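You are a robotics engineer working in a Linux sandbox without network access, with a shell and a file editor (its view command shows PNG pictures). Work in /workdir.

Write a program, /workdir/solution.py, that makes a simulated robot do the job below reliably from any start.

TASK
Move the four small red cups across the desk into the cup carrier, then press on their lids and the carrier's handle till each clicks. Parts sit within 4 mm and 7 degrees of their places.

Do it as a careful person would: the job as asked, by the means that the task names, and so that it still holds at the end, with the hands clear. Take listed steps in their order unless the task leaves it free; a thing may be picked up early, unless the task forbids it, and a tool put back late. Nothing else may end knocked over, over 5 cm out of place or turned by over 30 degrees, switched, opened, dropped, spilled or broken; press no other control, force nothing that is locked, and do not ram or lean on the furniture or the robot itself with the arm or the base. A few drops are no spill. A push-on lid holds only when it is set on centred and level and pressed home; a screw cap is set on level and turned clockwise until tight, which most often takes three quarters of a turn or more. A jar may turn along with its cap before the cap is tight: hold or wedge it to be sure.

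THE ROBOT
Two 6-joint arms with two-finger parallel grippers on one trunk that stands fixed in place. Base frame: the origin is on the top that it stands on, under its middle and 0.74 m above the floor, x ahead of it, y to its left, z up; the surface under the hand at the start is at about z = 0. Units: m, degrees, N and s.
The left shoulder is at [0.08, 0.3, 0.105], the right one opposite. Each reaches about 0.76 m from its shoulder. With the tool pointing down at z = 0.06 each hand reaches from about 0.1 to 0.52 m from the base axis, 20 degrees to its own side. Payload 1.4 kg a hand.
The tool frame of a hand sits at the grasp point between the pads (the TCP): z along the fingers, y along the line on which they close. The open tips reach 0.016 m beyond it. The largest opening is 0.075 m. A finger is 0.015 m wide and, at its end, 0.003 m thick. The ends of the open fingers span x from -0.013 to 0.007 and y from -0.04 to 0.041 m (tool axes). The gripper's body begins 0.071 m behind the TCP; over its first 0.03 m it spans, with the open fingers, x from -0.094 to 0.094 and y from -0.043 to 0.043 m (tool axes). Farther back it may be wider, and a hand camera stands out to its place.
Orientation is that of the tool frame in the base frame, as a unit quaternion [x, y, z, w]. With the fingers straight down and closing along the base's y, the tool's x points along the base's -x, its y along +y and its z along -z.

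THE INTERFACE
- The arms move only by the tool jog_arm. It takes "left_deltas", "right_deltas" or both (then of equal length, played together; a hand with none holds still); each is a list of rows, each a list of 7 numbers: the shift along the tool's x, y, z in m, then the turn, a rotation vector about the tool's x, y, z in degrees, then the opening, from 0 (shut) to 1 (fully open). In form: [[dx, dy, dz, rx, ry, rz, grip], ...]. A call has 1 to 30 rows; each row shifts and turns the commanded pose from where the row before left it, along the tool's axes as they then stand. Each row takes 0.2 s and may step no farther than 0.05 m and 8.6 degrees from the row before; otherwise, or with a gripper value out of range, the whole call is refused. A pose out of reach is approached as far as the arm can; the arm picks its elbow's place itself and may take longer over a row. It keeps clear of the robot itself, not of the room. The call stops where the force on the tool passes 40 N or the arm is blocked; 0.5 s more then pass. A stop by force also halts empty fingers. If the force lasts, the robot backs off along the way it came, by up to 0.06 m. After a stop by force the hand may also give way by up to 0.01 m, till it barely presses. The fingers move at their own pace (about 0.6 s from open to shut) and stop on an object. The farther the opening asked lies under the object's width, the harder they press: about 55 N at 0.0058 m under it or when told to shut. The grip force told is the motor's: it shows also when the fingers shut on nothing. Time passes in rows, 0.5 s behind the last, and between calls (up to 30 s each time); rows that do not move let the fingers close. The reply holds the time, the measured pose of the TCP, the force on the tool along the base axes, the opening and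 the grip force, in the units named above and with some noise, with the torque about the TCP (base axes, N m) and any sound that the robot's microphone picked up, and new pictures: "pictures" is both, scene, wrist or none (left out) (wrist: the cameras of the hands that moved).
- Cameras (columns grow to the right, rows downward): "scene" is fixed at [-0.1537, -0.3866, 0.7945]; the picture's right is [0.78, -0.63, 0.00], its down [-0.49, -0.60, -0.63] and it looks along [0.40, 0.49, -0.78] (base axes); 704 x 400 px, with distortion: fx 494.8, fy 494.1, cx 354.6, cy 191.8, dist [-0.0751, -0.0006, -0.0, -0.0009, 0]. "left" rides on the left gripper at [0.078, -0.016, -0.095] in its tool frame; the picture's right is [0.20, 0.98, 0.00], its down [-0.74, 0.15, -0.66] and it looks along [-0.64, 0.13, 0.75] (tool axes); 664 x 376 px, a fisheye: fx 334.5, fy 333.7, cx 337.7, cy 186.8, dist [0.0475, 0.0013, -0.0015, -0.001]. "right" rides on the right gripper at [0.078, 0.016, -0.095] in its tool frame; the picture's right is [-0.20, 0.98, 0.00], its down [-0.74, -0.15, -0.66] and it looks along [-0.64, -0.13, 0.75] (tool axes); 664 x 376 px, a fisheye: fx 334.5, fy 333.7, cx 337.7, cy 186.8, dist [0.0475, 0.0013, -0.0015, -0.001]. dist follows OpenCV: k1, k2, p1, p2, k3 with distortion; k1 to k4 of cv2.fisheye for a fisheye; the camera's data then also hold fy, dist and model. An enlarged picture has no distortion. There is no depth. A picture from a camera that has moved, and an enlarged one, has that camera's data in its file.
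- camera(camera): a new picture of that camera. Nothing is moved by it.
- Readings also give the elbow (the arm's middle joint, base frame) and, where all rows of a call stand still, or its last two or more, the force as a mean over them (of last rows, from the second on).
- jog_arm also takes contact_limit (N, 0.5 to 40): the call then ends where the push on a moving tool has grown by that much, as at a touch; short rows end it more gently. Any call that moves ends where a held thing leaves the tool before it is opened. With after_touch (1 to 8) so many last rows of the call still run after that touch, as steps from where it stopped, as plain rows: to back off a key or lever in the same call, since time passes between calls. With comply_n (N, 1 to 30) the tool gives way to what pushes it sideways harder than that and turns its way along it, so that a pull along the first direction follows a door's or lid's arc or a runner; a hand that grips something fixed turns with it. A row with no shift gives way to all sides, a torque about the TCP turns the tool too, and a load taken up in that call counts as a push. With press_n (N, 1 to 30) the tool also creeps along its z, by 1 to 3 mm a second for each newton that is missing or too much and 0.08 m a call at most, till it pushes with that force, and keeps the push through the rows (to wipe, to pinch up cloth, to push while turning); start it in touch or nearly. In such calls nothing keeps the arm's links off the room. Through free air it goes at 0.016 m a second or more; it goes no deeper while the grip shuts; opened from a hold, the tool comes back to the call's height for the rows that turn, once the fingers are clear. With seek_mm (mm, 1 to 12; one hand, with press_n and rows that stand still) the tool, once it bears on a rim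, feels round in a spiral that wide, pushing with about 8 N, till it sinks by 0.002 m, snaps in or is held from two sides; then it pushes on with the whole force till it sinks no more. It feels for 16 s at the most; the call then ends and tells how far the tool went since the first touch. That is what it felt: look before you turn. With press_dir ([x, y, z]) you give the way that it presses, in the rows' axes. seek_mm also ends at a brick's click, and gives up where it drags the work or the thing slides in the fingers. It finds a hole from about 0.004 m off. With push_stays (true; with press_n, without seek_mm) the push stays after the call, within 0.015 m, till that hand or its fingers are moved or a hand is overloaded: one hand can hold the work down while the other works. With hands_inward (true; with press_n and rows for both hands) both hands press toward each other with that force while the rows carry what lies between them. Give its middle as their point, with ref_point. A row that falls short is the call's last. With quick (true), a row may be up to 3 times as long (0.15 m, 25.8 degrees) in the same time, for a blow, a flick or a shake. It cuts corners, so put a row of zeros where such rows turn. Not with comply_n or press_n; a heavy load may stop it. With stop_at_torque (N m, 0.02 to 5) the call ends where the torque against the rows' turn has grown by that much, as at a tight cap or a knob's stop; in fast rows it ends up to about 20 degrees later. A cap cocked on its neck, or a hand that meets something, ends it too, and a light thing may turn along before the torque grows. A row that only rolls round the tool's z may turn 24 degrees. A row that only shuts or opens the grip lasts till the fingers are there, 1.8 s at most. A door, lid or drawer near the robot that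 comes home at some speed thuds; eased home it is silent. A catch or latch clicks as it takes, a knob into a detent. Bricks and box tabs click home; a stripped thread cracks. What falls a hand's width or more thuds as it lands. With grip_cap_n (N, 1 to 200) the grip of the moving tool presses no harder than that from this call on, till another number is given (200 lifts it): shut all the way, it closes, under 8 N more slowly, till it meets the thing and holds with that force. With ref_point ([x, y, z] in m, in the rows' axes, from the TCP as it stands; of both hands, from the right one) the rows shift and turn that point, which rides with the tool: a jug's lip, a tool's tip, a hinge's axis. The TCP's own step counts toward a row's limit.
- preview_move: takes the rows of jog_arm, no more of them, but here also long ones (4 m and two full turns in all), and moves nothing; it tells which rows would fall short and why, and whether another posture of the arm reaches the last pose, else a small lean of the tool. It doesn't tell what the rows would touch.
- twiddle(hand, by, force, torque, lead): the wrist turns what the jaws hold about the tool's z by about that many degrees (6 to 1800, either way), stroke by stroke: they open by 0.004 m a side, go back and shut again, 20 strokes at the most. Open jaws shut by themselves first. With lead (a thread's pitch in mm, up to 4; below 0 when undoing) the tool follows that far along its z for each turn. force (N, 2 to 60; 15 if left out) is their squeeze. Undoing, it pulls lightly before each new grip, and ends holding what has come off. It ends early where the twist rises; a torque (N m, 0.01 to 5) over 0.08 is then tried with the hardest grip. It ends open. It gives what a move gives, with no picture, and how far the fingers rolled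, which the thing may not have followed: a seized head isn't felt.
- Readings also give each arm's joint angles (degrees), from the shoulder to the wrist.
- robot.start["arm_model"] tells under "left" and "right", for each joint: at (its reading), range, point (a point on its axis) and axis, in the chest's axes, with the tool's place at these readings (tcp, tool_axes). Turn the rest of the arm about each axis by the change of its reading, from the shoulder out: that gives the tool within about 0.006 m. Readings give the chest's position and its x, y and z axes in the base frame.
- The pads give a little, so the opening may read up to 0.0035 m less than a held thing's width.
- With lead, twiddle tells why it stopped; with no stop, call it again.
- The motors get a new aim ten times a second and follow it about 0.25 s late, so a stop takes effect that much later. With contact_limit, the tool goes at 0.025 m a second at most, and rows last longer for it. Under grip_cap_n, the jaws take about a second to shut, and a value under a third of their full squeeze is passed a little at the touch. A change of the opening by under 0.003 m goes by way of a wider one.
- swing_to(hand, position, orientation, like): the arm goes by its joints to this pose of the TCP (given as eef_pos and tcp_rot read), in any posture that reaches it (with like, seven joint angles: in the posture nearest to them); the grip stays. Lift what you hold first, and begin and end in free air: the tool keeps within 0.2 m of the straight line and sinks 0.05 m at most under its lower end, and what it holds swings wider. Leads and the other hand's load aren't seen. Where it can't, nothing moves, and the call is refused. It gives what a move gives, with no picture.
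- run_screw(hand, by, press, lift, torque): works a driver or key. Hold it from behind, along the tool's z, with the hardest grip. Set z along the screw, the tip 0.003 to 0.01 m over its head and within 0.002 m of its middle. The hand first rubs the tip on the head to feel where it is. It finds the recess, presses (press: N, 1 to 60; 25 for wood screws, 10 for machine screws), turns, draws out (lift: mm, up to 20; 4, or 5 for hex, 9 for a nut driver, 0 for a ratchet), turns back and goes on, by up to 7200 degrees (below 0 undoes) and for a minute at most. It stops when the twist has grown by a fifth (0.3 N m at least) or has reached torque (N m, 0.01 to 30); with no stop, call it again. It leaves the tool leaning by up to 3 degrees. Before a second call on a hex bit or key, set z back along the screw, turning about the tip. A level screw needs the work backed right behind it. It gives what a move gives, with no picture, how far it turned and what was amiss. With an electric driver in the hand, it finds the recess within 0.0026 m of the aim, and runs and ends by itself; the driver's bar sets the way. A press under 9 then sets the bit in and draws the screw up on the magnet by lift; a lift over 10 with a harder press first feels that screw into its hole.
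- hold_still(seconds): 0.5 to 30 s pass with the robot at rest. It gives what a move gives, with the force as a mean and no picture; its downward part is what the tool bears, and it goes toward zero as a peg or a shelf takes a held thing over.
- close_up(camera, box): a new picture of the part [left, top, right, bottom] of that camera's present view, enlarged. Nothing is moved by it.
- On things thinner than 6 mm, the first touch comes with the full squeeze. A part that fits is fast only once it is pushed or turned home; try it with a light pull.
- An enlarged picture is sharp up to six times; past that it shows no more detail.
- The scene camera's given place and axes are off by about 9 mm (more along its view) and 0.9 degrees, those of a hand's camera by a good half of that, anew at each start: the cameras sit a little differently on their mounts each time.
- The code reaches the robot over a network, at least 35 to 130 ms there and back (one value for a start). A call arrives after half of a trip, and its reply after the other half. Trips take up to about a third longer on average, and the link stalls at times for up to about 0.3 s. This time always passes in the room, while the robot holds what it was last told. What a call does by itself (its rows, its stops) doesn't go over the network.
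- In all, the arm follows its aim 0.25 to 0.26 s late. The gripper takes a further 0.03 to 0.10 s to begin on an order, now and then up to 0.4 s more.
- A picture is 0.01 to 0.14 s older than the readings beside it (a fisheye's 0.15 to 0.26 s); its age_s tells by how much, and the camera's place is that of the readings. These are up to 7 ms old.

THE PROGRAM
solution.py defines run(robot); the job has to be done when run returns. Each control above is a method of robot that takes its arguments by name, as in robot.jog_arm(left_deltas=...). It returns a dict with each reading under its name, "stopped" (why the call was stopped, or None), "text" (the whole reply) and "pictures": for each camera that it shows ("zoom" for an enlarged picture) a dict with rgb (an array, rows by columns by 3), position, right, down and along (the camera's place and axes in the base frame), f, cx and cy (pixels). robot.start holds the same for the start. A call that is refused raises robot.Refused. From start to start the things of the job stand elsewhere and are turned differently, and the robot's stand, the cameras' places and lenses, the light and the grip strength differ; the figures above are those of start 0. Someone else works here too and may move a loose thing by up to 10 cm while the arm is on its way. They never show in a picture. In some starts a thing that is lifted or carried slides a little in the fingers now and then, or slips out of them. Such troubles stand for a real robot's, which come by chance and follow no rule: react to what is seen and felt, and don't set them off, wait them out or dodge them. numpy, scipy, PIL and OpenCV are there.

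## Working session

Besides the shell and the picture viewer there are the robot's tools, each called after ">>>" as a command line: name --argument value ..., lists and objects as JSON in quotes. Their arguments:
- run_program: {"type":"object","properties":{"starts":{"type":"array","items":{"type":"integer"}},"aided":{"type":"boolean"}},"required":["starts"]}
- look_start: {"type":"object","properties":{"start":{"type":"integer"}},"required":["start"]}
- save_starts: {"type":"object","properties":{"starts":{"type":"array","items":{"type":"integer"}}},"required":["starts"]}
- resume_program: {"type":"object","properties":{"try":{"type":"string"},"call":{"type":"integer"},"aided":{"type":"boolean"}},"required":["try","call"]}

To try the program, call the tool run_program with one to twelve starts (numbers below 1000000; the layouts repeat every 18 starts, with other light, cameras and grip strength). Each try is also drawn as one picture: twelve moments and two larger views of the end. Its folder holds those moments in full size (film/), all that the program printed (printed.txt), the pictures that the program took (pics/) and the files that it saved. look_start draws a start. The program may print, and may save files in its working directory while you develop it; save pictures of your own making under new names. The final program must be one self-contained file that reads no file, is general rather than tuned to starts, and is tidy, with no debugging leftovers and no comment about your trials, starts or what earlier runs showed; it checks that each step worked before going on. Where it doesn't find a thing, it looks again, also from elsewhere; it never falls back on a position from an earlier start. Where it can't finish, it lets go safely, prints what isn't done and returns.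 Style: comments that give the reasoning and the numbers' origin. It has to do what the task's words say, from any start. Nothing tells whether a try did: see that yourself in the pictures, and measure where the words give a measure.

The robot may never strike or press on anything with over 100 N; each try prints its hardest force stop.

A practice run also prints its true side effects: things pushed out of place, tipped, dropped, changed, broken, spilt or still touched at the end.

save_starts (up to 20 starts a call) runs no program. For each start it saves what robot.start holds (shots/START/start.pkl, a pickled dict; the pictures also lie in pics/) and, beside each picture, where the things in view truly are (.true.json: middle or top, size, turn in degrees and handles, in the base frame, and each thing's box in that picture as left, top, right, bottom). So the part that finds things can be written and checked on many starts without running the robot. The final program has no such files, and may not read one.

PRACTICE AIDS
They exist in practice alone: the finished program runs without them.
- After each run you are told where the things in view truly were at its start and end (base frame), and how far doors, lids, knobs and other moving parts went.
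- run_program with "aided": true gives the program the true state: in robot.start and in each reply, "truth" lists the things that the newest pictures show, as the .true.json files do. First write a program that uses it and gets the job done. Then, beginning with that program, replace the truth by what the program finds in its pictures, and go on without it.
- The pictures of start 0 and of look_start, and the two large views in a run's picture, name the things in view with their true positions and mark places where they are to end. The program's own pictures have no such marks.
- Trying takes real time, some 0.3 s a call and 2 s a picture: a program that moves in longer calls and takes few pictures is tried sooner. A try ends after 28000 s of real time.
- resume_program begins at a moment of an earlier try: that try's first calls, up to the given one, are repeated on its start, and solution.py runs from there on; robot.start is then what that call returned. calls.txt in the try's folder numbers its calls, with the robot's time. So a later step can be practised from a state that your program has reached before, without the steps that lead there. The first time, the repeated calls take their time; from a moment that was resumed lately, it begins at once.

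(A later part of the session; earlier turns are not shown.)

>>> run_program --starts '[2042,2043,2044,2045,2046,2047,2048,2049,2050,2051,2052,2053]'

```text
start 2042: the program ran to its end; ended at 507 s after 318 calls; force stops 0; side effects: none; picture: runs/048_start2042/film.png
truly, at the start (base frame, m): small red cup middle [0.423, 0.297, 0.048], turned 116.0 degrees; small red cup middle [0.369, 0.211, 0.048], turned 76.0 degrees; small red cup middle [0.248, 0.323, 0.048], turned -149.0 degrees; small red cup middle [0.161, 0.207, 0.048], turned -68.0 degrees; small black lid middle [0.34, -0.1, 0.018], turned -90.0 degrees; small black lid middle [0.261, -0.21, 0.018], turned -176.0 degrees; small black lid middle [0.172, -0.156, 0.018], turned -109.0 degrees; small black lid middle [0.439, -0.038, 0.018], turned -91.0 degrees; carrier handle middle [0.415, 0.045, 0.071], turned -90.0 degrees; display module middle [0.38, -0.305, 0.022], turned -90.0 degrees; encoder knob middle [0.38, -0.38, 0.028], turned -90.0 degrees; driver module middle [0.31, -0.281, 0.024], turned -90.0 degrees; driver module middle [0.31, -0.334, 0.024], turned -90.0 degrees; driver module middle [0.31, -0.387, 0.024], turned -90.0 degrees; plug-in relay middle [0.24, -0.3, 0.033], turned -90.0 degrees; plug-in relay middle [0.24, -0.375, 0.033], turned -90.0 degrees
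truly, at the end (base frame, m): small red cup middle [0.233, 0.088, 0.051], turned 64.0 degrees; small red cup middle [0.318, 0.088, 0.051], turned 51.0 degrees; small red cup middle [0.232, 0.002, 0.051], turned 126.0 degrees; small red cup middle [0.318, 0.002, 0.051], turned -103.0 degrees; small black lid middle [0.233, 0.088, 0.092], turned -115.0 degrees; small black lid middle [0.318, 0.002, 0.092], turned -151.0 degrees; small black lid middle [0.318, 0.088, 0.092], turned -74.0 degrees; small black lid middle [0.232, 0.002, 0.092], turned -141.0 degrees; carrier handle middle [0.275, 0.045, 0.088], turned -90.0 degrees; plug-in relay middle [0.24, -0.375, 0.033], turned -90.0 degrees; driver module middle [0.31, -0.387, 0.024], turned -90.0 degrees; plug-in relay middle [0.24, -0.3, 0.033], turned -90.0 degrees; driver module middle [0.31, -0.334, 0.024], turned -90.0 degrees; encoder knob middle [0.38, -0.38, 0.028], turned -90.0 degrees; driver module middle [0.31, -0.281, 0.024], turned -90.0 degrees; display module middle [0.38, -0.305, 0.022], turned -90.0 degrees
Trying again: the lid did not go home.
Trying again: the lid did not go home.
Done: the four cups are in the carrier, and their lids and the handle have clicked home.

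start 2043: the program ran to its end; ended at 420 s after 278 calls; force stops 0; side effects: none; picture: runs/048_start2043/film.png
truly, at the start (base frame, m): small red cup middle [0.497, 0.367, 0.048], turned -100.0 degrees; small red cup middle [0.438, 0.242, 0.048], turned -120.0 degrees; small red cup middle [0.328, 0.374, 0.048], turned -54.0 degrees; small red cup middle [0.241, 0.269, 0.048], turned 89.0 degrees; small black lid middle [0.39, -0.05, 0.018], turned -90.0 degrees; small black lid middle [0.435, -0.139, 0.018], turned -17.0 degrees; small black lid middle [0.275, -0.053, 0.018], turned -90.0 degrees; small black lid middle [0.121, -0.119, 0.008], turned -150.0 degrees; carrier handle middle [0.465, 0.095, 0.071], turned -90.0 degrees; driver module middle [0.36, -0.284, 0.024], turned -90.0 degrees; encoder knob middle [0.43, -0.33, 0.028], turned -90.0 degrees; display module middle [0.43, -0.255, 0.022], turned -90.0 degrees; driver module middle [0.36, -0.337, 0.024], turned -90.0 degrees; driver module middle [0.36, -0.231, 0.024], turned -90.0 degrees; plug-in relay middle [0.29, -0.325, 0.033], turned -90.0 degrees; plug-in relay middle [0.29, -0.25, 0.033], turned -90.0 degrees
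truly, at the end (base frame, m): small red cup middle [0.283, 0.137, 0.051], turned -145.0 degrees; small red cup middle [0.283, 0.052, 0.051], turned -160.0 degrees; small red cup middle [0.369, 0.137, 0.051], turned -97.0 degrees; small red cup middle [0.368, 0.051, 0.051], turned 46.0 degrees; small black lid middle [0.283, 0.137, 0.092], turned -94.0 degrees; small black lid middle [0.283, 0.052, 0.092], turned 18.0 degrees; small black lid middle [0.369, 0.137, 0.092], turned -57.0 degrees; small black lid middle [0.368, 0.051, 0.092], turned -108.0 degrees; carrier handle middle [0.326, 0.094, 0.088], turned -90.0 degrees; plug-in relay middle [0.29, -0.325, 0.033], turned -90.0 degrees; driver module middle [0.36, -0.337, 0.024], turned -90.0 degrees; plug-in relay middle [0.29, -0.25, 0.033], turned -90.0 degrees; driver module middle [0.36, -0.284, 0.024], turned -90.0 degrees; controller main board middle [0.35, -0.505, 0.027], turned -90.0 degrees; controller kit board middle [0.36, -0.505, 0.01], turned -90.0 degrees; encoder knob middle [0.43, -0.33, 0.028], turned -90.0 degrees
Done: the four cups are in the carrier, and their lids and the handle have clicked home.

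start 2044: the program ran to its end; ended at 464 s after 293 calls; force stops 0; side effects: none; picture: runs/048_start2044/film.png
truly, at the start (base frame, m): small red cup middle [0.363, 0.294, 0.048], turned -102.0 degrees; small red cup middle [0.388, 0.192, 0.048], turned -120.0 degrees; small red cup middle [0.278, 0.241, 0.048], turned 58.0 degrees; small red cup middle [0.188, 0.304, 0.048], turned -12.0 degrees; small black lid middle [0.34, -0.1, 0.018], turned -90.0 degrees; small black lid middle [0.418, -0.202, 0.018], turned 97.0 degrees; small black lid middle [0.225, -0.103, 0.018], turned -90.0 degrees; small black lid middle [0.218, -0.196, 0.018], turned -90.0 degrees; carrier handle middle [0.415, 0.045, 0.071], turned -90.0 degrees; display module middle [0.38, -0.305, 0.022], turned -90.0 degrees; encoder knob middle [0.38, -0.38, 0.028], turned -90.0 degrees; driver module middle [0.31, -0.281, 0.024], turned -90.0 degrees; driver module middle [0.31, -0.334, 0.024], turned -90.0 degrees; driver module middle [0.31, -0.387, 0.024], turned -90.0 degrees; plug-in relay middle [0.24, -0.3, 0.033], turned -90.0 degrees; plug-in relay middle [0.24, -0.375, 0.033], turned -90.0 degrees
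truly, at the end (base frame, m): small red cup middle [0.318, 0.088, 0.051], turned -143.0 degrees; small red cup middle [0.233, 0.087, 0.051], turned -150.0 degrees; small red cup middle [0.319, 0.002, 0.051], turned 24.0 degrees; small red cup middle [0.233, 0.002, 0.051], turned -107.0 degrees; small black lid middle [0.233, 0.087, 0.092], turned -115.0 degrees; small black lid middle [0.233, 0.002, 0.092], turned 98.0 degrees; small black lid middle [0.318, 0.088, 0.092], turned -63.0 degrees; small black lid middle [0.319, 0.002, 0.092], turned -65.0 degrees; carrier handle middle [0.275, 0.045, 0.088], turned -90.0 degrees; plug-in relay middle [0.24, -0.375, 0.033], turned -90.0 degrees; driver module middle [0.31, -0.387, 0.024], turned -90.0 degrees; driver module middle [0.31, -0.334, 0.024], turned -90.0 degrees; plug-in relay middle [0.24, -0.3, 0.033], turned -90.0 degrees; encoder knob middle [0.38, -0.38, 0.028], turned -90.0 degrees; driver module middle [0.31, -0.281, 0.024], turned -90.0 degrees; display module middle [0.38, -0.305, 0.022], turned -90.0 degrees
Done: the four cups are in the carrier, and their lids and the handle have clicked home.

start 2045: the program ran to its end; ended at 434 s after 288 calls; force stops 0; side effects: none; picture: runs/048_start2045/film.png
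truly, at the start (base frame, m): small red cup middle [0.491, 0.328, 0.048], turned -64.0 degrees; small red cup middle [0.438, 0.192, 0.048], turned -120.0 degrees; small red cup middle [0.339, 0.238, 0.048], turned 99.0 degrees; small red cup middle [0.241, 0.271, 0.048], turned 177.0 degrees; small black lid middle [0.492, -0.196, 0.018], turned 5.0 degrees; small black lid middle [0.379, -0.184, 0.018], turned -5.0 degrees; small black lid middle [0.275, -0.103, 0.018], turned -90.0 degrees; small black lid middle [0.187, -0.192, 0.013], turned -130.0 degrees; carrier handle middle [0.465, 0.045, 0.071], turned -90.0 degrees; display module middle [0.43, -0.305, 0.022], turned -90.0 degrees; driver module middle [0.36, -0.281, 0.024], turned -90.0 degrees; driver module middle [0.36, -0.334, 0.024], turned -90.0 degrees; encoder knob middle [0.43, -0.38, 0.028], turned -90.0 degrees; plug-in relay middle [0.29, -0.3, 0.033], turned -90.0 degrees; driver module middle [0.36, -0.387, 0.024], turned -90.0 degrees; plug-in relay middle [0.29, -0.375, 0.033], turned -90.0 degrees
truly, at the end (base frame, m): small red cup middle [0.282, 0.088, 0.051], turned -114.0 degrees; small red cup middle [0.282, 0.002, 0.051], turned -156.0 degrees; small red cup middle [0.368, 0.088, 0.051], turned 76.0 degrees; small red cup middle [0.368, 0.002, 0.051], turned 128.0 degrees; small black lid middle [0.368, 0.002, 0.092], turned 36.0 degrees; small black lid middle [0.282, 0.002, 0.092], turned 29.0 degrees; small black lid middle [0.368, 0.088, 0.092], turned -62.0 degrees; small black lid middle [0.282, 0.088, 0.092], turned -64.0 degrees; carrier handle middle [0.325, 0.045, 0.088], turned -91.0 degrees; plug-in relay middle [0.29, -0.375, 0.033], turned -90.0 degrees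; plug-in relay middle [0.29, -0.3, 0.033], turned -90.0 degrees; driver module middle [0.36, -0.387, 0.024], turned -90.0 degrees; driver module middle [0.36, -0.334, 0.024], turned -90.0 degrees; driver module middle [0.36, -0.281, 0.024], turned -90.0 degrees; encoder knob middle [0.43, -0.38, 0.028], turned -90.0 degrees; display module middle [0.43, -0.305, 0.022], turned -90.0 degrees
Done: the four cups are in the carrier, and their lids and the handle have clicked home.

start 2046: the program ran to its end; ended at 530 s after 341 calls; force stops 0; side effects: none; picture: runs/048_start2046/film.png
truly, at the start (base frame, m): small red cup middle [0.484, 0.334, 0.048], turned -88.0 degrees; small red cup middle [0.45, 0.247, 0.048], turned 123.0 degrees; small red cup middle [0.283, 0.334, 0.048], turned 5.0 degrees; small red cup middle [0.354, 0.245, 0.048], turned -8.0 degrees; small black lid middle [0.39, -0.1, 0.018], turned -90.0 degrees; small black lid middle [0.45, -0.186, 0.018], turned 18.0 degrees; small black lid middle [0.3, -0.171, 0.018], turned -81.0 degrees; small black lid middle [0.191, -0.127, 0.014], turned -74.0 degrees; carrier handle middle [0.465, 0.045, 0.071], turned -90.0 degrees; display module middle [0.43, -0.305, 0.022], turned -90.0 degrees; driver module middle [0.36, -0.281, 0.024], turned -90.0 degrees; driver module middle [0.36, -0.334, 0.024], turned -90.0 degrees; encoder knob middle [0.43, -0.38, 0.028], turned -90.0 degrees; plug-in relay middle [0.29, -0.3, 0.033], turned -90.0 degrees; driver module middle [0.36, -0.387, 0.024], turned -90.0 degrees; plug-in relay middle [0.29, -0.375, 0.033], turned -90.0 degrees
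truly, at the end (base frame, m): small red cup middle [0.282, 0.088, 0.051], turned -140.0 degrees; small red cup middle [0.282, 0.002, 0.051], turned 75.0 degrees; small red cup middle [0.368, 0.002, 0.051], turned -48.0 degrees; small red cup middle [0.368, 0.088, 0.051], turned -32.0 degrees; small black lid middle [0.368, 0.002, 0.092], turned -60.0 degrees; small black lid middle [0.282, 0.002, 0.092], turned 56.0 degrees; small black lid middle [0.282, 0.088, 0.092], turned -62.0 degrees; small black lid middle [0.368, 0.088, 0.092], turned -91.0 degrees; carrier handle middle [0.325, 0.045, 0.088], turned -90.0 degrees; plug-in relay middle [0.29, -0.375, 0.033], turned -90.0 degrees; plug-in relay middle [0.29, -0.3, 0.033], turned -90.0 degrees; driver module middle [0.36, -0.387, 0.024], turned -90.0 degrees; driver module middle [0.36, -0.334, 0.024], turned -90.0 degrees; driver module middle [0.36, -0.281, 0.024], turned -90.0 degrees; display module middle [0.43, -0.305, 0.022], turned -90.0 degrees; controller main board middle [0.35, -0.555, 0.027], turned -90.0 degrees
Trying again: the cup did not go home.
Trying again: a cup is not where it was.
Done: the four cups are in the carrier, and their lids and the handle have clicked home.

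start 2047: the program ran to its end; ended at 460 s after 290 calls; force stops 0; side effects: none; picture: runs/048_start2047/film.png
truly, at the start (base frame, m): small red cup middle [0.38, 0.321, 0.048], turned 8.0 degrees; small red cup middle [0.388, 0.192, 0.048], turned -120.0 degrees; small red cup middle [0.287, 0.224, 0.048], turned 90.0 degrees; small red cup middle [0.195, 0.21, 0.048], turned 85.0 degrees; small black lid middle [0.34, -0.1, 0.018], turned -90.0 degrees; small black lid middle [0.312, -0.198, 0.018], turned -113.0 degrees; small black lid middle [0.225, -0.103, 0.018], turned -90.0 degrees; small black lid middle [0.218, -0.196, 0.018], turned -90.0 degrees; carrier handle middle [0.415, 0.045, 0.071], turned -90.0 degrees; display module middle [0.38, -0.305, 0.022], turned -90.0 degrees; encoder knob middle [0.38, -0.38, 0.028], turned -90.0 degrees; driver module middle [0.31, -0.281, 0.024], turned -90.0 degrees; driver module middle [0.31, -0.334, 0.024], turned -90.0 degrees; driver module middle [0.31, -0.387, 0.024], turned -90.0 degrees; plug-in relay middle [0.24, -0.3, 0.033], turned -90.0 degrees; plug-in relay middle [0.24, -0.375, 0.033], turned -90.0 degrees
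truly, at the end (base frame, m): small red cup middle [0.319, 0.088, 0.051], turned -38.0 degrees; small red cup middle [0.232, 0.087, 0.051], turned -151.0 degrees; small red cup middle [0.319, 0.002, 0.051], turned 58.0 degrees; small red cup middle [0.232, 0.002, 0.051], turned 26.0 degrees; small black lid middle [0.232, 0.087, 0.092], turned -116.0 degrees; small black lid middle [0.232, 0.002, 0.092], turned -91.0 degrees; small black lid middle [0.319, 0.088, 0.092], turned -62.0 degrees; small black lid middle [0.319, 0.002, 0.092], turned -66.0 degrees; carrier handle middle [0.275, 0.045, 0.088], turned -90.0 degrees; plug-in relay middle [0.24, -0.375, 0.033], turned -90.0 degrees; driver module middle [0.31, -0.387, 0.024], turned -90.0 degrees; driver module middle [0.31, -0.334, 0.024], turned -90.0 degrees; plug-in relay middle [0.24, -0.3, 0.033], turned -90.0 degrees; encoder knob middle [0.38, -0.38, 0.028], turned -90.0 degrees; driver module middle [0.31, -0.281, 0.024], turned -90.0 degrees; display module middle [0.38, -0.305, 0.022], turned -90.0 degrees
Done: the four cups are in the carrier, and their lids and the handle have clicked home.

start 2048: the program ran to its end; ended at 459 s after 313 calls; force stops 0; side effects: none; picture: runs/048_start2048/film.png
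truly, at the start (base frame, m): small red cup middle [0.446, 0.32, 0.048], turned -31.0 degrees; small red cup middle [0.22, 0.311, 0.048], turned -136.0 degrees; small red cup middle [0.338, 0.332, 0.048], turned -28.0 degrees; small red cup middle [0.334, 0.246, 0.048], turned -95.0 degrees; small black lid middle [0.469, -0.072, 0.018], turned -91.0 degrees; small black lid middle [0.382, -0.076, 0.018], turned -90.0 degrees; small black lid middle [0.161, -0.136, 0.008], turned 100.0 degrees; small black lid middle [0.268, -0.146, 0.018], turned -90.0 degrees; carrier handle middle [0.465, 0.095, 0.071], turned -90.0 degrees; driver module middle [0.36, -0.284, 0.024], turned -90.0 degrees; encoder knob middle [0.43, -0.33, 0.028], turned -90.0 degrees; display module middle [0.43, -0.255, 0.022], turned -90.0 degrees; driver module middle [0.36, -0.337, 0.024], turned -90.0 degrees; driver module middle [0.36, -0.231, 0.024], turned -90.0 degrees; plug-in relay middle [0.29, -0.325, 0.033], turned -90.0 degrees; plug-in relay middle [0.29, -0.25, 0.033], turned -90.0 degrees
truly, at the end (base frame, m): small red cup middle [0.282, 0.138, 0.051], turned -70.0 degrees; small red cup middle [0.368, 0.052, 0.051], turned 150.0 degrees; small red cup middle [0.369, 0.138, 0.051], turned -94.0 degrees; small red cup middle [0.282, 0.052, 0.051], turned -132.0 degrees; small black lid middle [0.282, 0.052, 0.092], turned -64.0 degrees; small black lid middle [0.368, 0.052, 0.092], turned -79.0 degrees; small black lid middle [0.369, 0.138, 0.092], turned 148.0 degrees; small black lid middle [0.282, 0.138, 0.092], turned -62.0 degrees; carrier handle middle [0.325, 0.095, 0.088], turned -90.0 degrees; plug-in relay middle [0.29, -0.325, 0.033], turned -90.0 degrees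; driver module middle [0.36, -0.337, 0.024], turned -90.0 degrees; plug-in relay middle [0.29, -0.25, 0.033], turned -90.0 degrees; driver module middle [0.36, -0.284, 0.024], turned -90.0 degrees; controller main board middle [0.35, -0.505, 0.027], turned -90.0 degrees; controller kit board middle [0.36, -0.505, 0.01], turned -90.0 degrees; encoder knob middle [0.43, -0.33, 0.028], turned -90.0 degrees
Done: the four cups are in the carrier, and their lids and the handle have clicked home.

start 2049: the program ran to its end; ended at 372 s after 272 calls; force stops 0; side effects: none; picture: runs/048_start2049/film.png
truly, at the start (base frame, m): small red cup middle [0.414, 0.401, 0.048], turned -124.0 degrees; small red cup middle [0.438, 0.292, 0.048], turned -120.0 degrees; small red cup middle [0.29, 0.397, 0.048], turned 179.0 degrees; small red cup middle [0.274, 0.305, 0.048], turned 172.0 degrees; small black lid middle [0.39, 0.0, 0.018], turned -90.0 degrees; small black lid middle [0.413, -0.104, 0.018], turned 94.0 degrees; small black lid middle [0.192, -0.023, 0.014], turned 99.0 degrees; small black lid middle [0.302, -0.087, 0.018], turned -109.0 degrees; carrier handle middle [0.465, 0.145, 0.071], turned -90.0 degrees; encoder knob middle [0.43, -0.28, 0.028], turned -90.0 degrees; driver module middle [0.36, -0.287, 0.024], turned -90.0 degrees; driver module middle [0.36, -0.234, 0.024], turned -90.0 degrees; display module middle [0.43, -0.205, 0.022], turned -90.0 degrees; plug-in relay middle [0.29, -0.275, 0.033], turned -90.0 degrees; driver module middle [0.36, -0.181, 0.024], turned -90.0 degrees; plug-in relay middle [0.29, -0.2, 0.033], turned -90.0 degrees
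truly, at the end (base frame, m): small red cup middle [0.282, 0.102, 0.051], turned 179.0 degrees; small red cup middle [0.283, 0.188, 0.051], turned -145.0 degrees; small red cup middle [0.369, 0.188, 0.051], turned 135.0 degrees; small red cup middle [0.369, 0.102, 0.051], turned 138.0 degrees; small black lid middle [0.283, 0.188, 0.092], turned -89.0 degrees; small black lid middle [0.282, 0.102, 0.092], turned 100.0 degrees; small black lid middle [0.369, 0.102, 0.092], turned 100.0 degrees; small black lid middle [0.369, 0.188, 0.092], turned -70.0 degrees; carrier handle middle [0.325, 0.145, 0.088], turned -90.0 degrees; plug-in relay middle [0.29, -0.275, 0.033], turned -90.0 degrees; controller main board middle [0.35, -0.455, 0.027], turned -90.0 degrees; controller kit board middle [0.36, -0.455, 0.01], turned -90.0 degrees; driver module middle [0.36, -0.287, 0.024], turned -90.0 degrees; plug-in relay middle [0.29, -0.2, 0.033], turned -90.0 degrees; driver module middle [0.36, -0.234, 0.024], turned -90.0 degrees; encoder knob middle [0.43, -0.28, 0.028], turned -90.0 degrees
Done: the four cups are in the carrier, and their lids and the handle have clicked home.

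start 2050: the program ran to its end; ended at 398 s after 259 calls; force stops 0; side effects: none; picture: runs/048_start2050/film.png
truly, at the start (base frame, m): small red cup middle [0.399, 0.481, 0.048], turned -165.0 degrees; small red cup middle [0.388, 0.392, 0.048], turned -120.0 degrees; small red cup middle [0.318, 0.481, 0.048], turned -102.0 degrees; small red cup middle [0.173, 0.478, 0.048], turned 173.0 degrees; small black lid middle [0.325, 0.064, 0.018], turned 103.0 degrees; small black lid middle [0.429, 0.037, 0.018], turned 179.0 degrees; small black lid middle [0.228, 0.018, 0.018], turned -100.0 degrees; small black lid middle [0.022, 0.125, 0.008], turned 124.0 degrees; carrier handle middle [0.411, 0.245, 0.072], turned -90.0 degrees; encoder knob middle [0.38, -0.18, 0.028], turned -90.0 degrees; controller main board middle [0.3, -0.355, 0.027], turned -90.0 degrees; controller kit board middle [0.31, -0.355, 0.01], turned -90.0 degrees; cup leaflet middle [0.582, 0.26, 0.133], turned -90.0 degrees; driver module middle [0.31, -0.187, 0.024], turned -90.0 degrees; cup practice board middle [0.31, 0.26, 0.015], turned -90.0 degrees; cup carrier middle [0.275, 0.245, 0.029], turned -90.0 degrees
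truly, at the end (base frame, m): small red cup middle [0.232, 0.288, 0.051], turned 177.0 degrees; small red cup middle [0.232, 0.202, 0.051], turned -167.0 degrees; small red cup middle [0.319, 0.288, 0.051], turned -141.0 degrees; small red cup middle [0.319, 0.202, 0.051], turned 95.0 degrees; small black lid middle [0.232, 0.288, 0.092], turned 155.0 degrees; small black lid middle [0.319, 0.202, 0.092], turned -148.0 degrees; small black lid middle [0.319, 0.288, 0.092], turned -44.0 degrees; small black lid middle [0.232, 0.202, 0.092], turned 106.0 degrees; carrier handle middle [0.275, 0.245, 0.088], turned -90.0 degrees; controller main board middle [0.3, -0.355, 0.027], turned -90.0 degrees; controller kit board middle [0.31, -0.355, 0.01], turned -90.0 degrees; cup carrier middle [0.275, 0.245, 0.029], turned -90.0 degrees; cup practice board middle [0.31, 0.26, 0.015], turned -90.0 degrees; plug-in relay middle [0.24, -0.175, 0.033], turned -90.0 degrees; driver module middle [0.31, -0.187, 0.024], turned -90.0 degrees; encoder knob middle [0.38, -0.18, 0.028], turned -90.0 degrees
Done: the four cups are in the carrier, and their lids and the handle have clicked home.

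start 2051: the program ran to its end; ended at 387 s after 262 calls; force stops 0; side effects: none; picture: runs/048_start2051/film.png
truly, at the start (base frame, m): small red cup middle [0.455, 0.324, 0.048], turned 178.0 degrees; small red cup middle [0.489, 0.239, 0.048], turned 78.0 degrees; small red cup middle [0.279, 0.34, 0.048], turned 132.0 degrees; small red cup middle [0.334, 0.246, 0.048], turned -95.0 degrees; small black lid middle [0.39, -0.05, 0.018], turned -90.0 degrees; small black lid middle [0.338, -0.145, 0.018], turned -15.0 degrees; small black lid middle [0.275, -0.053, 0.018], turned -90.0 degrees; small black lid middle [0.137, -0.1, 0.008], turned -103.0 degrees; carrier handle middle [0.465, 0.095, 0.071], turned -90.0 degrees; encoder knob middle [0.43, -0.33, 0.028], turned -90.0 degrees; driver module middle [0.36, -0.284, 0.024], turned -90.0 degrees; display module middle [0.43, -0.255, 0.022], turned -90.0 degrees; driver module middle [0.36, -0.337, 0.024], turned -90.0 degrees; driver module middle [0.36, -0.231, 0.024], turned -90.0 degrees; plug-in relay middle [0.29, -0.325, 0.033], turned -90.0 degrees; plug-in relay middle [0.29, -0.25, 0.033], turned -90.0 degrees
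truly, at the end (base frame, m): small red cup middle [0.282, 0.051, 0.051], turned 129.0 degrees; small red cup middle [0.282, 0.137, 0.051], turned 49.0 degrees; small red cup middle [0.369, 0.138, 0.051], turned 111.0 degrees; small red cup middle [0.369, 0.052, 0.051], turned -122.0 degrees; small black lid middle [0.369, 0.052, 0.092], turned -96.0 degrees; small black lid middle [0.282, 0.051, 0.092], turned -4.0 degrees; small black lid middle [0.369, 0.138, 0.092], turned -59.0 degrees; small black lid middle [0.282, 0.137, 0.092], turned -60.0 degrees; carrier handle middle [0.325, 0.095, 0.088], turned -90.0 degrees; plug-in relay middle [0.29, -0.325, 0.033], turned -90.0 degrees; driver module middle [0.36, -0.337, 0.024], turned -90.0 degrees; plug-in relay middle [0.29, -0.25, 0.033], turned -90.0 degrees; driver module middle [0.36, -0.284, 0.024], turned -90.0 degrees; controller main board middle [0.35, -0.505, 0.027], turned -90.0 degrees; controller kit board middle [0.36, -0.505, 0.01], turned -90.0 degrees; encoder knob middle [0.43, -0.33, 0.028], turned -90.0 degrees
Trying again: a cup is not where it was.
Done: the four cups are in the carrier, and their lids and the handle have clicked home.

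start 2052: the program ran to its end; ended at 452 s after 292 calls; force stops 0; side effects: none; picture: runs/048_start2052/film.png
truly, at the start (base frame, m): small red cup middle [0.364, 0.329, 0.048], turned -179.0 degrees; small red cup middle [0.433, 0.228, 0.048], turned -141.0 degrees; small red cup middle [0.24, 0.342, 0.048], turned 104.0 degrees; small red cup middle [0.184, 0.234, 0.048], turned -112.0 degrees; small black lid middle [0.421, -0.169, 0.018], turned -93.0 degrees; small black lid middle [0.342, -0.135, 0.018], turned -178.0 degrees; small black lid middle [0.225, -0.103, 0.018], turned -90.0 degrees; small black lid middle [0.14, -0.166, 0.014], turned -106.0 degrees; carrier handle middle [0.415, 0.045, 0.071], turned -90.0 degrees; display module middle [0.38, -0.305, 0.022], turned -90.0 degrees; encoder knob middle [0.38, -0.38, 0.028], turned -90.0 degrees; driver module middle [0.31, -0.281, 0.024], turned -90.0 degrees; driver module middle [0.31, -0.334, 0.024], turned -90.0 degrees; driver module middle [0.31, -0.387, 0.024], turned -90.0 degrees; plug-in relay middle [0.24, -0.3, 0.033], turned -90.0 degrees; plug-in relay middle [0.24, -0.375, 0.033], turned -90.0 degrees
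truly, at the end (base frame, m): small red cup middle [0.232, 0.002, 0.051], turned 114.0 degrees; small red cup middle [0.232, 0.088, 0.051], turned 180.0 degrees; small red cup middle [0.318, 0.002, 0.051], turned 27.0 degrees; small red cup middle [0.319, 0.088, 0.051], turned -156.0 degrees; small black lid middle [0.232, 0.002, 0.092], turned -51.0 degrees; small black lid middle [0.232, 0.088, 0.092], turned -171.0 degrees; small black lid middle [0.319, 0.088, 0.092], turned -61.0 degrees; small black lid middle [0.318, 0.002, 0.092], turned -54.0 degrees; carrier handle middle [0.275, 0.045, 0.088], turned -91.0 degrees; plug-in relay middle [0.24, -0.375, 0.033], turned -90.0 degrees; driver module middle [0.31, -0.387, 0.024], turned -90.0 degrees; plug-in relay middle [0.24, -0.3, 0.033], turned -90.0 degrees; driver module middle [0.31, -0.334, 0.024], turned -90.0 degrees; encoder knob middle [0.38, -0.38, 0.028], turned -90.0 degrees; driver module middle [0.31, -0.281, 0.024], turned -90.0 degrees; display module middle [0.38, -0.305, 0.022], turned -90.0 degrees
Done: the four cups are in the carrier, and their lids and the handle have clicked home.

start 2053: the program ran to its end; ended at 473 s after 313 calls; force stops 0; side effects: none; picture: runs/048_start2053/film.png
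truly, at the start (base frame, m): small red cup middle [0.483, 0.39, 0.048], turned 53.0 degrees; small red cup middle [0.314, 0.326, 0.048], turned -1.0 degrees; small red cup middle [0.235, 0.315, 0.048], turned -154.0 degrees; small red cup middle [0.315, 0.256, 0.048], turned 180.0 degrees; small black lid middle [0.39, -0.05, 0.018], turned -90.0 degrees; small black lid middle [0.437, -0.14, 0.018], turned -132.0 degrees; small black lid middle [0.275, -0.053, 0.018], turned -90.0 degrees; small black lid middle [0.268, -0.146, 0.018], turned -90.0 degrees; carrier handle middle [0.465, 0.095, 0.071], turned -90.0 degrees; encoder knob middle [0.43, -0.33, 0.028], turned -90.0 degrees; driver module middle [0.36, -0.284, 0.024], turned -90.0 degrees; display module middle [0.43, -0.255, 0.022], turned -90.0 degrees; driver module middle [0.36, -0.337, 0.024], turned -90.0 degrees; driver module middle [0.36, -0.231, 0.024], turned -90.0 degrees; plug-in relay middle [0.29, -0.325, 0.033], turned -90.0 degrees; plug-in relay middle [0.29, -0.25, 0.033], turned -90.0 degrees
truly, at the end (base frame, m): small red cup middle [0.283, 0.138, 0.051], turned 7.0 degrees; small red cup middle [0.282, 0.052, 0.051], turned -51.0 degrees; small red cup middle [0.368, 0.052, 0.051], turned 150.0 degrees; small red cup middle [0.368, 0.137, 0.051], turned -153.0 degrees; small black lid middle [0.368, 0.052, 0.092], turned -97.0 degrees; small black lid middle [0.282, 0.052, 0.092], turned -97.0 degrees; small black lid middle [0.368, 0.137, 0.092], turned -59.0 degrees; small black lid middle [0.283, 0.138, 0.092], turned -62.0 degrees; carrier handle middle [0.325, 0.095, 0.088], turned -90.0 degrees; plug-in relay middle [0.29, -0.325, 0.033], turned -90.0 degrees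; driver module middle [0.36, -0.337, 0.024], turned -90.0 degrees; plug-in relay middle [0.29, -0.25, 0.033], turned -90.0 degrees; driver module middle [0.36, -0.284, 0.024], turned -90.0 degrees; controller main board middle [0.35, -0.505, 0.027], turned -90.0 degrees; controller kit board middle [0.36, -0.505, 0.01], turned -90.0 degrees; encoder knob middle [0.43, -0.33, 0.028], turned -90.0 degrees
Done: the four cups are in the carrier, and their lids and the handle have clicked home.
```

View /workdir/runs/048_start2046/film.png

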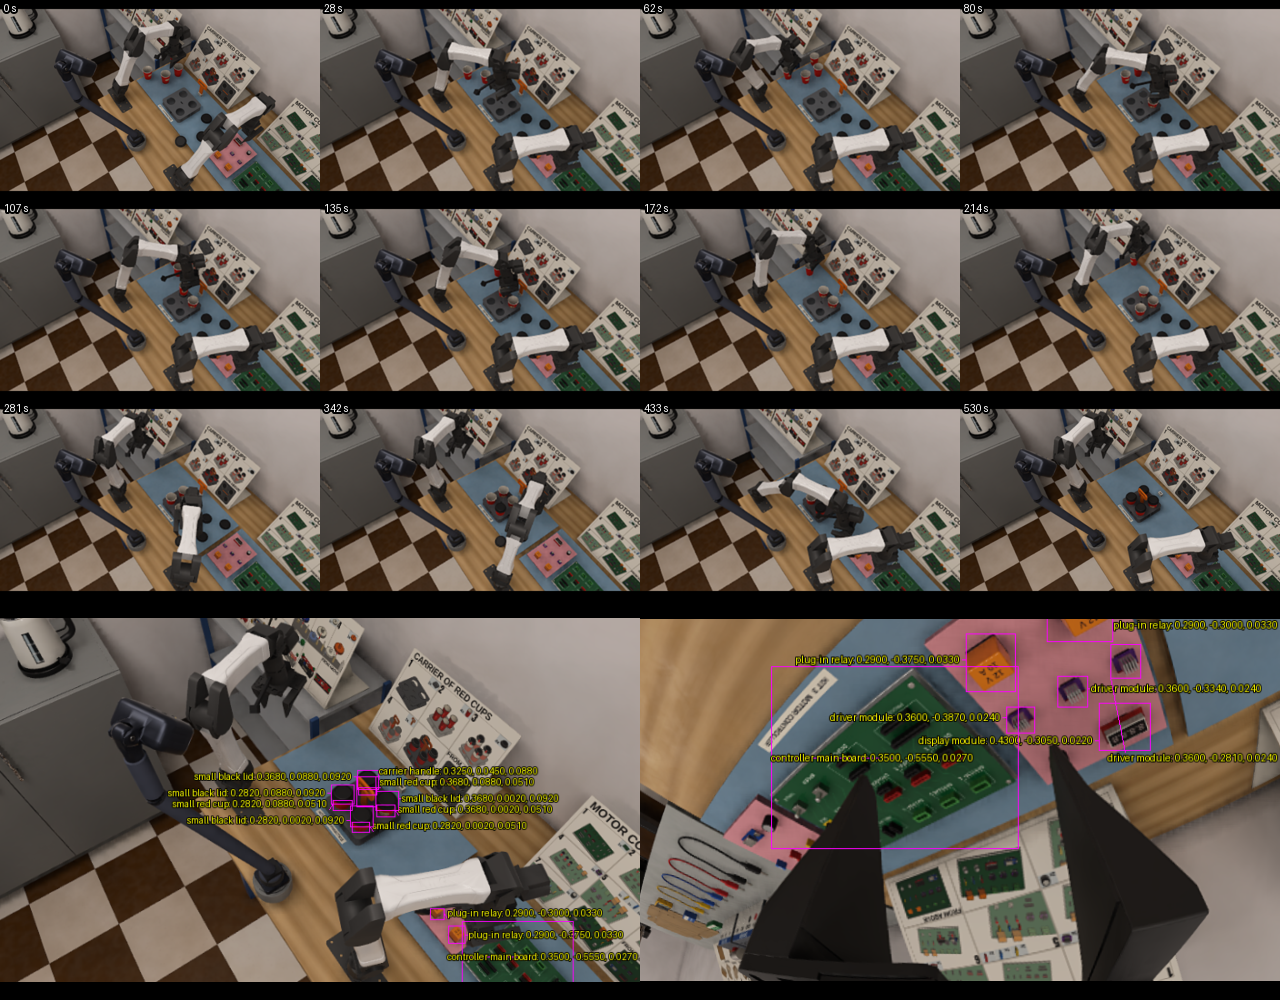

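```bash
cd /workdir; cmp solution.py dev/final_047.py && cmp solution.py runs/048_start2053/solution.py && echo same; grep -nE 'open\(|pickle|truth\b.*\[|start [0-9]|trial' solution.py; cat runs/04[78]_*/printed.txt | sort | uniq -c; grep -l Trying runs/04[78]_*/printed.txt
```

```text
same
     24 Done: the four cups are in the carrier, and their lids and the handle have clicked home.
      3 Trying again: a cup is not where it was.
      1 Trying again: the cup did not go home.
      1 Trying again: the handle did not go home.
      2 Trying again: the lid did not go home.
runs/047_start2035/printed.txt
runs/047_start2038/printed.txt
runs/048_start2042/printed.txt
runs/048_start2046/printed.txt
runs/048_start2051/printed.txt
```

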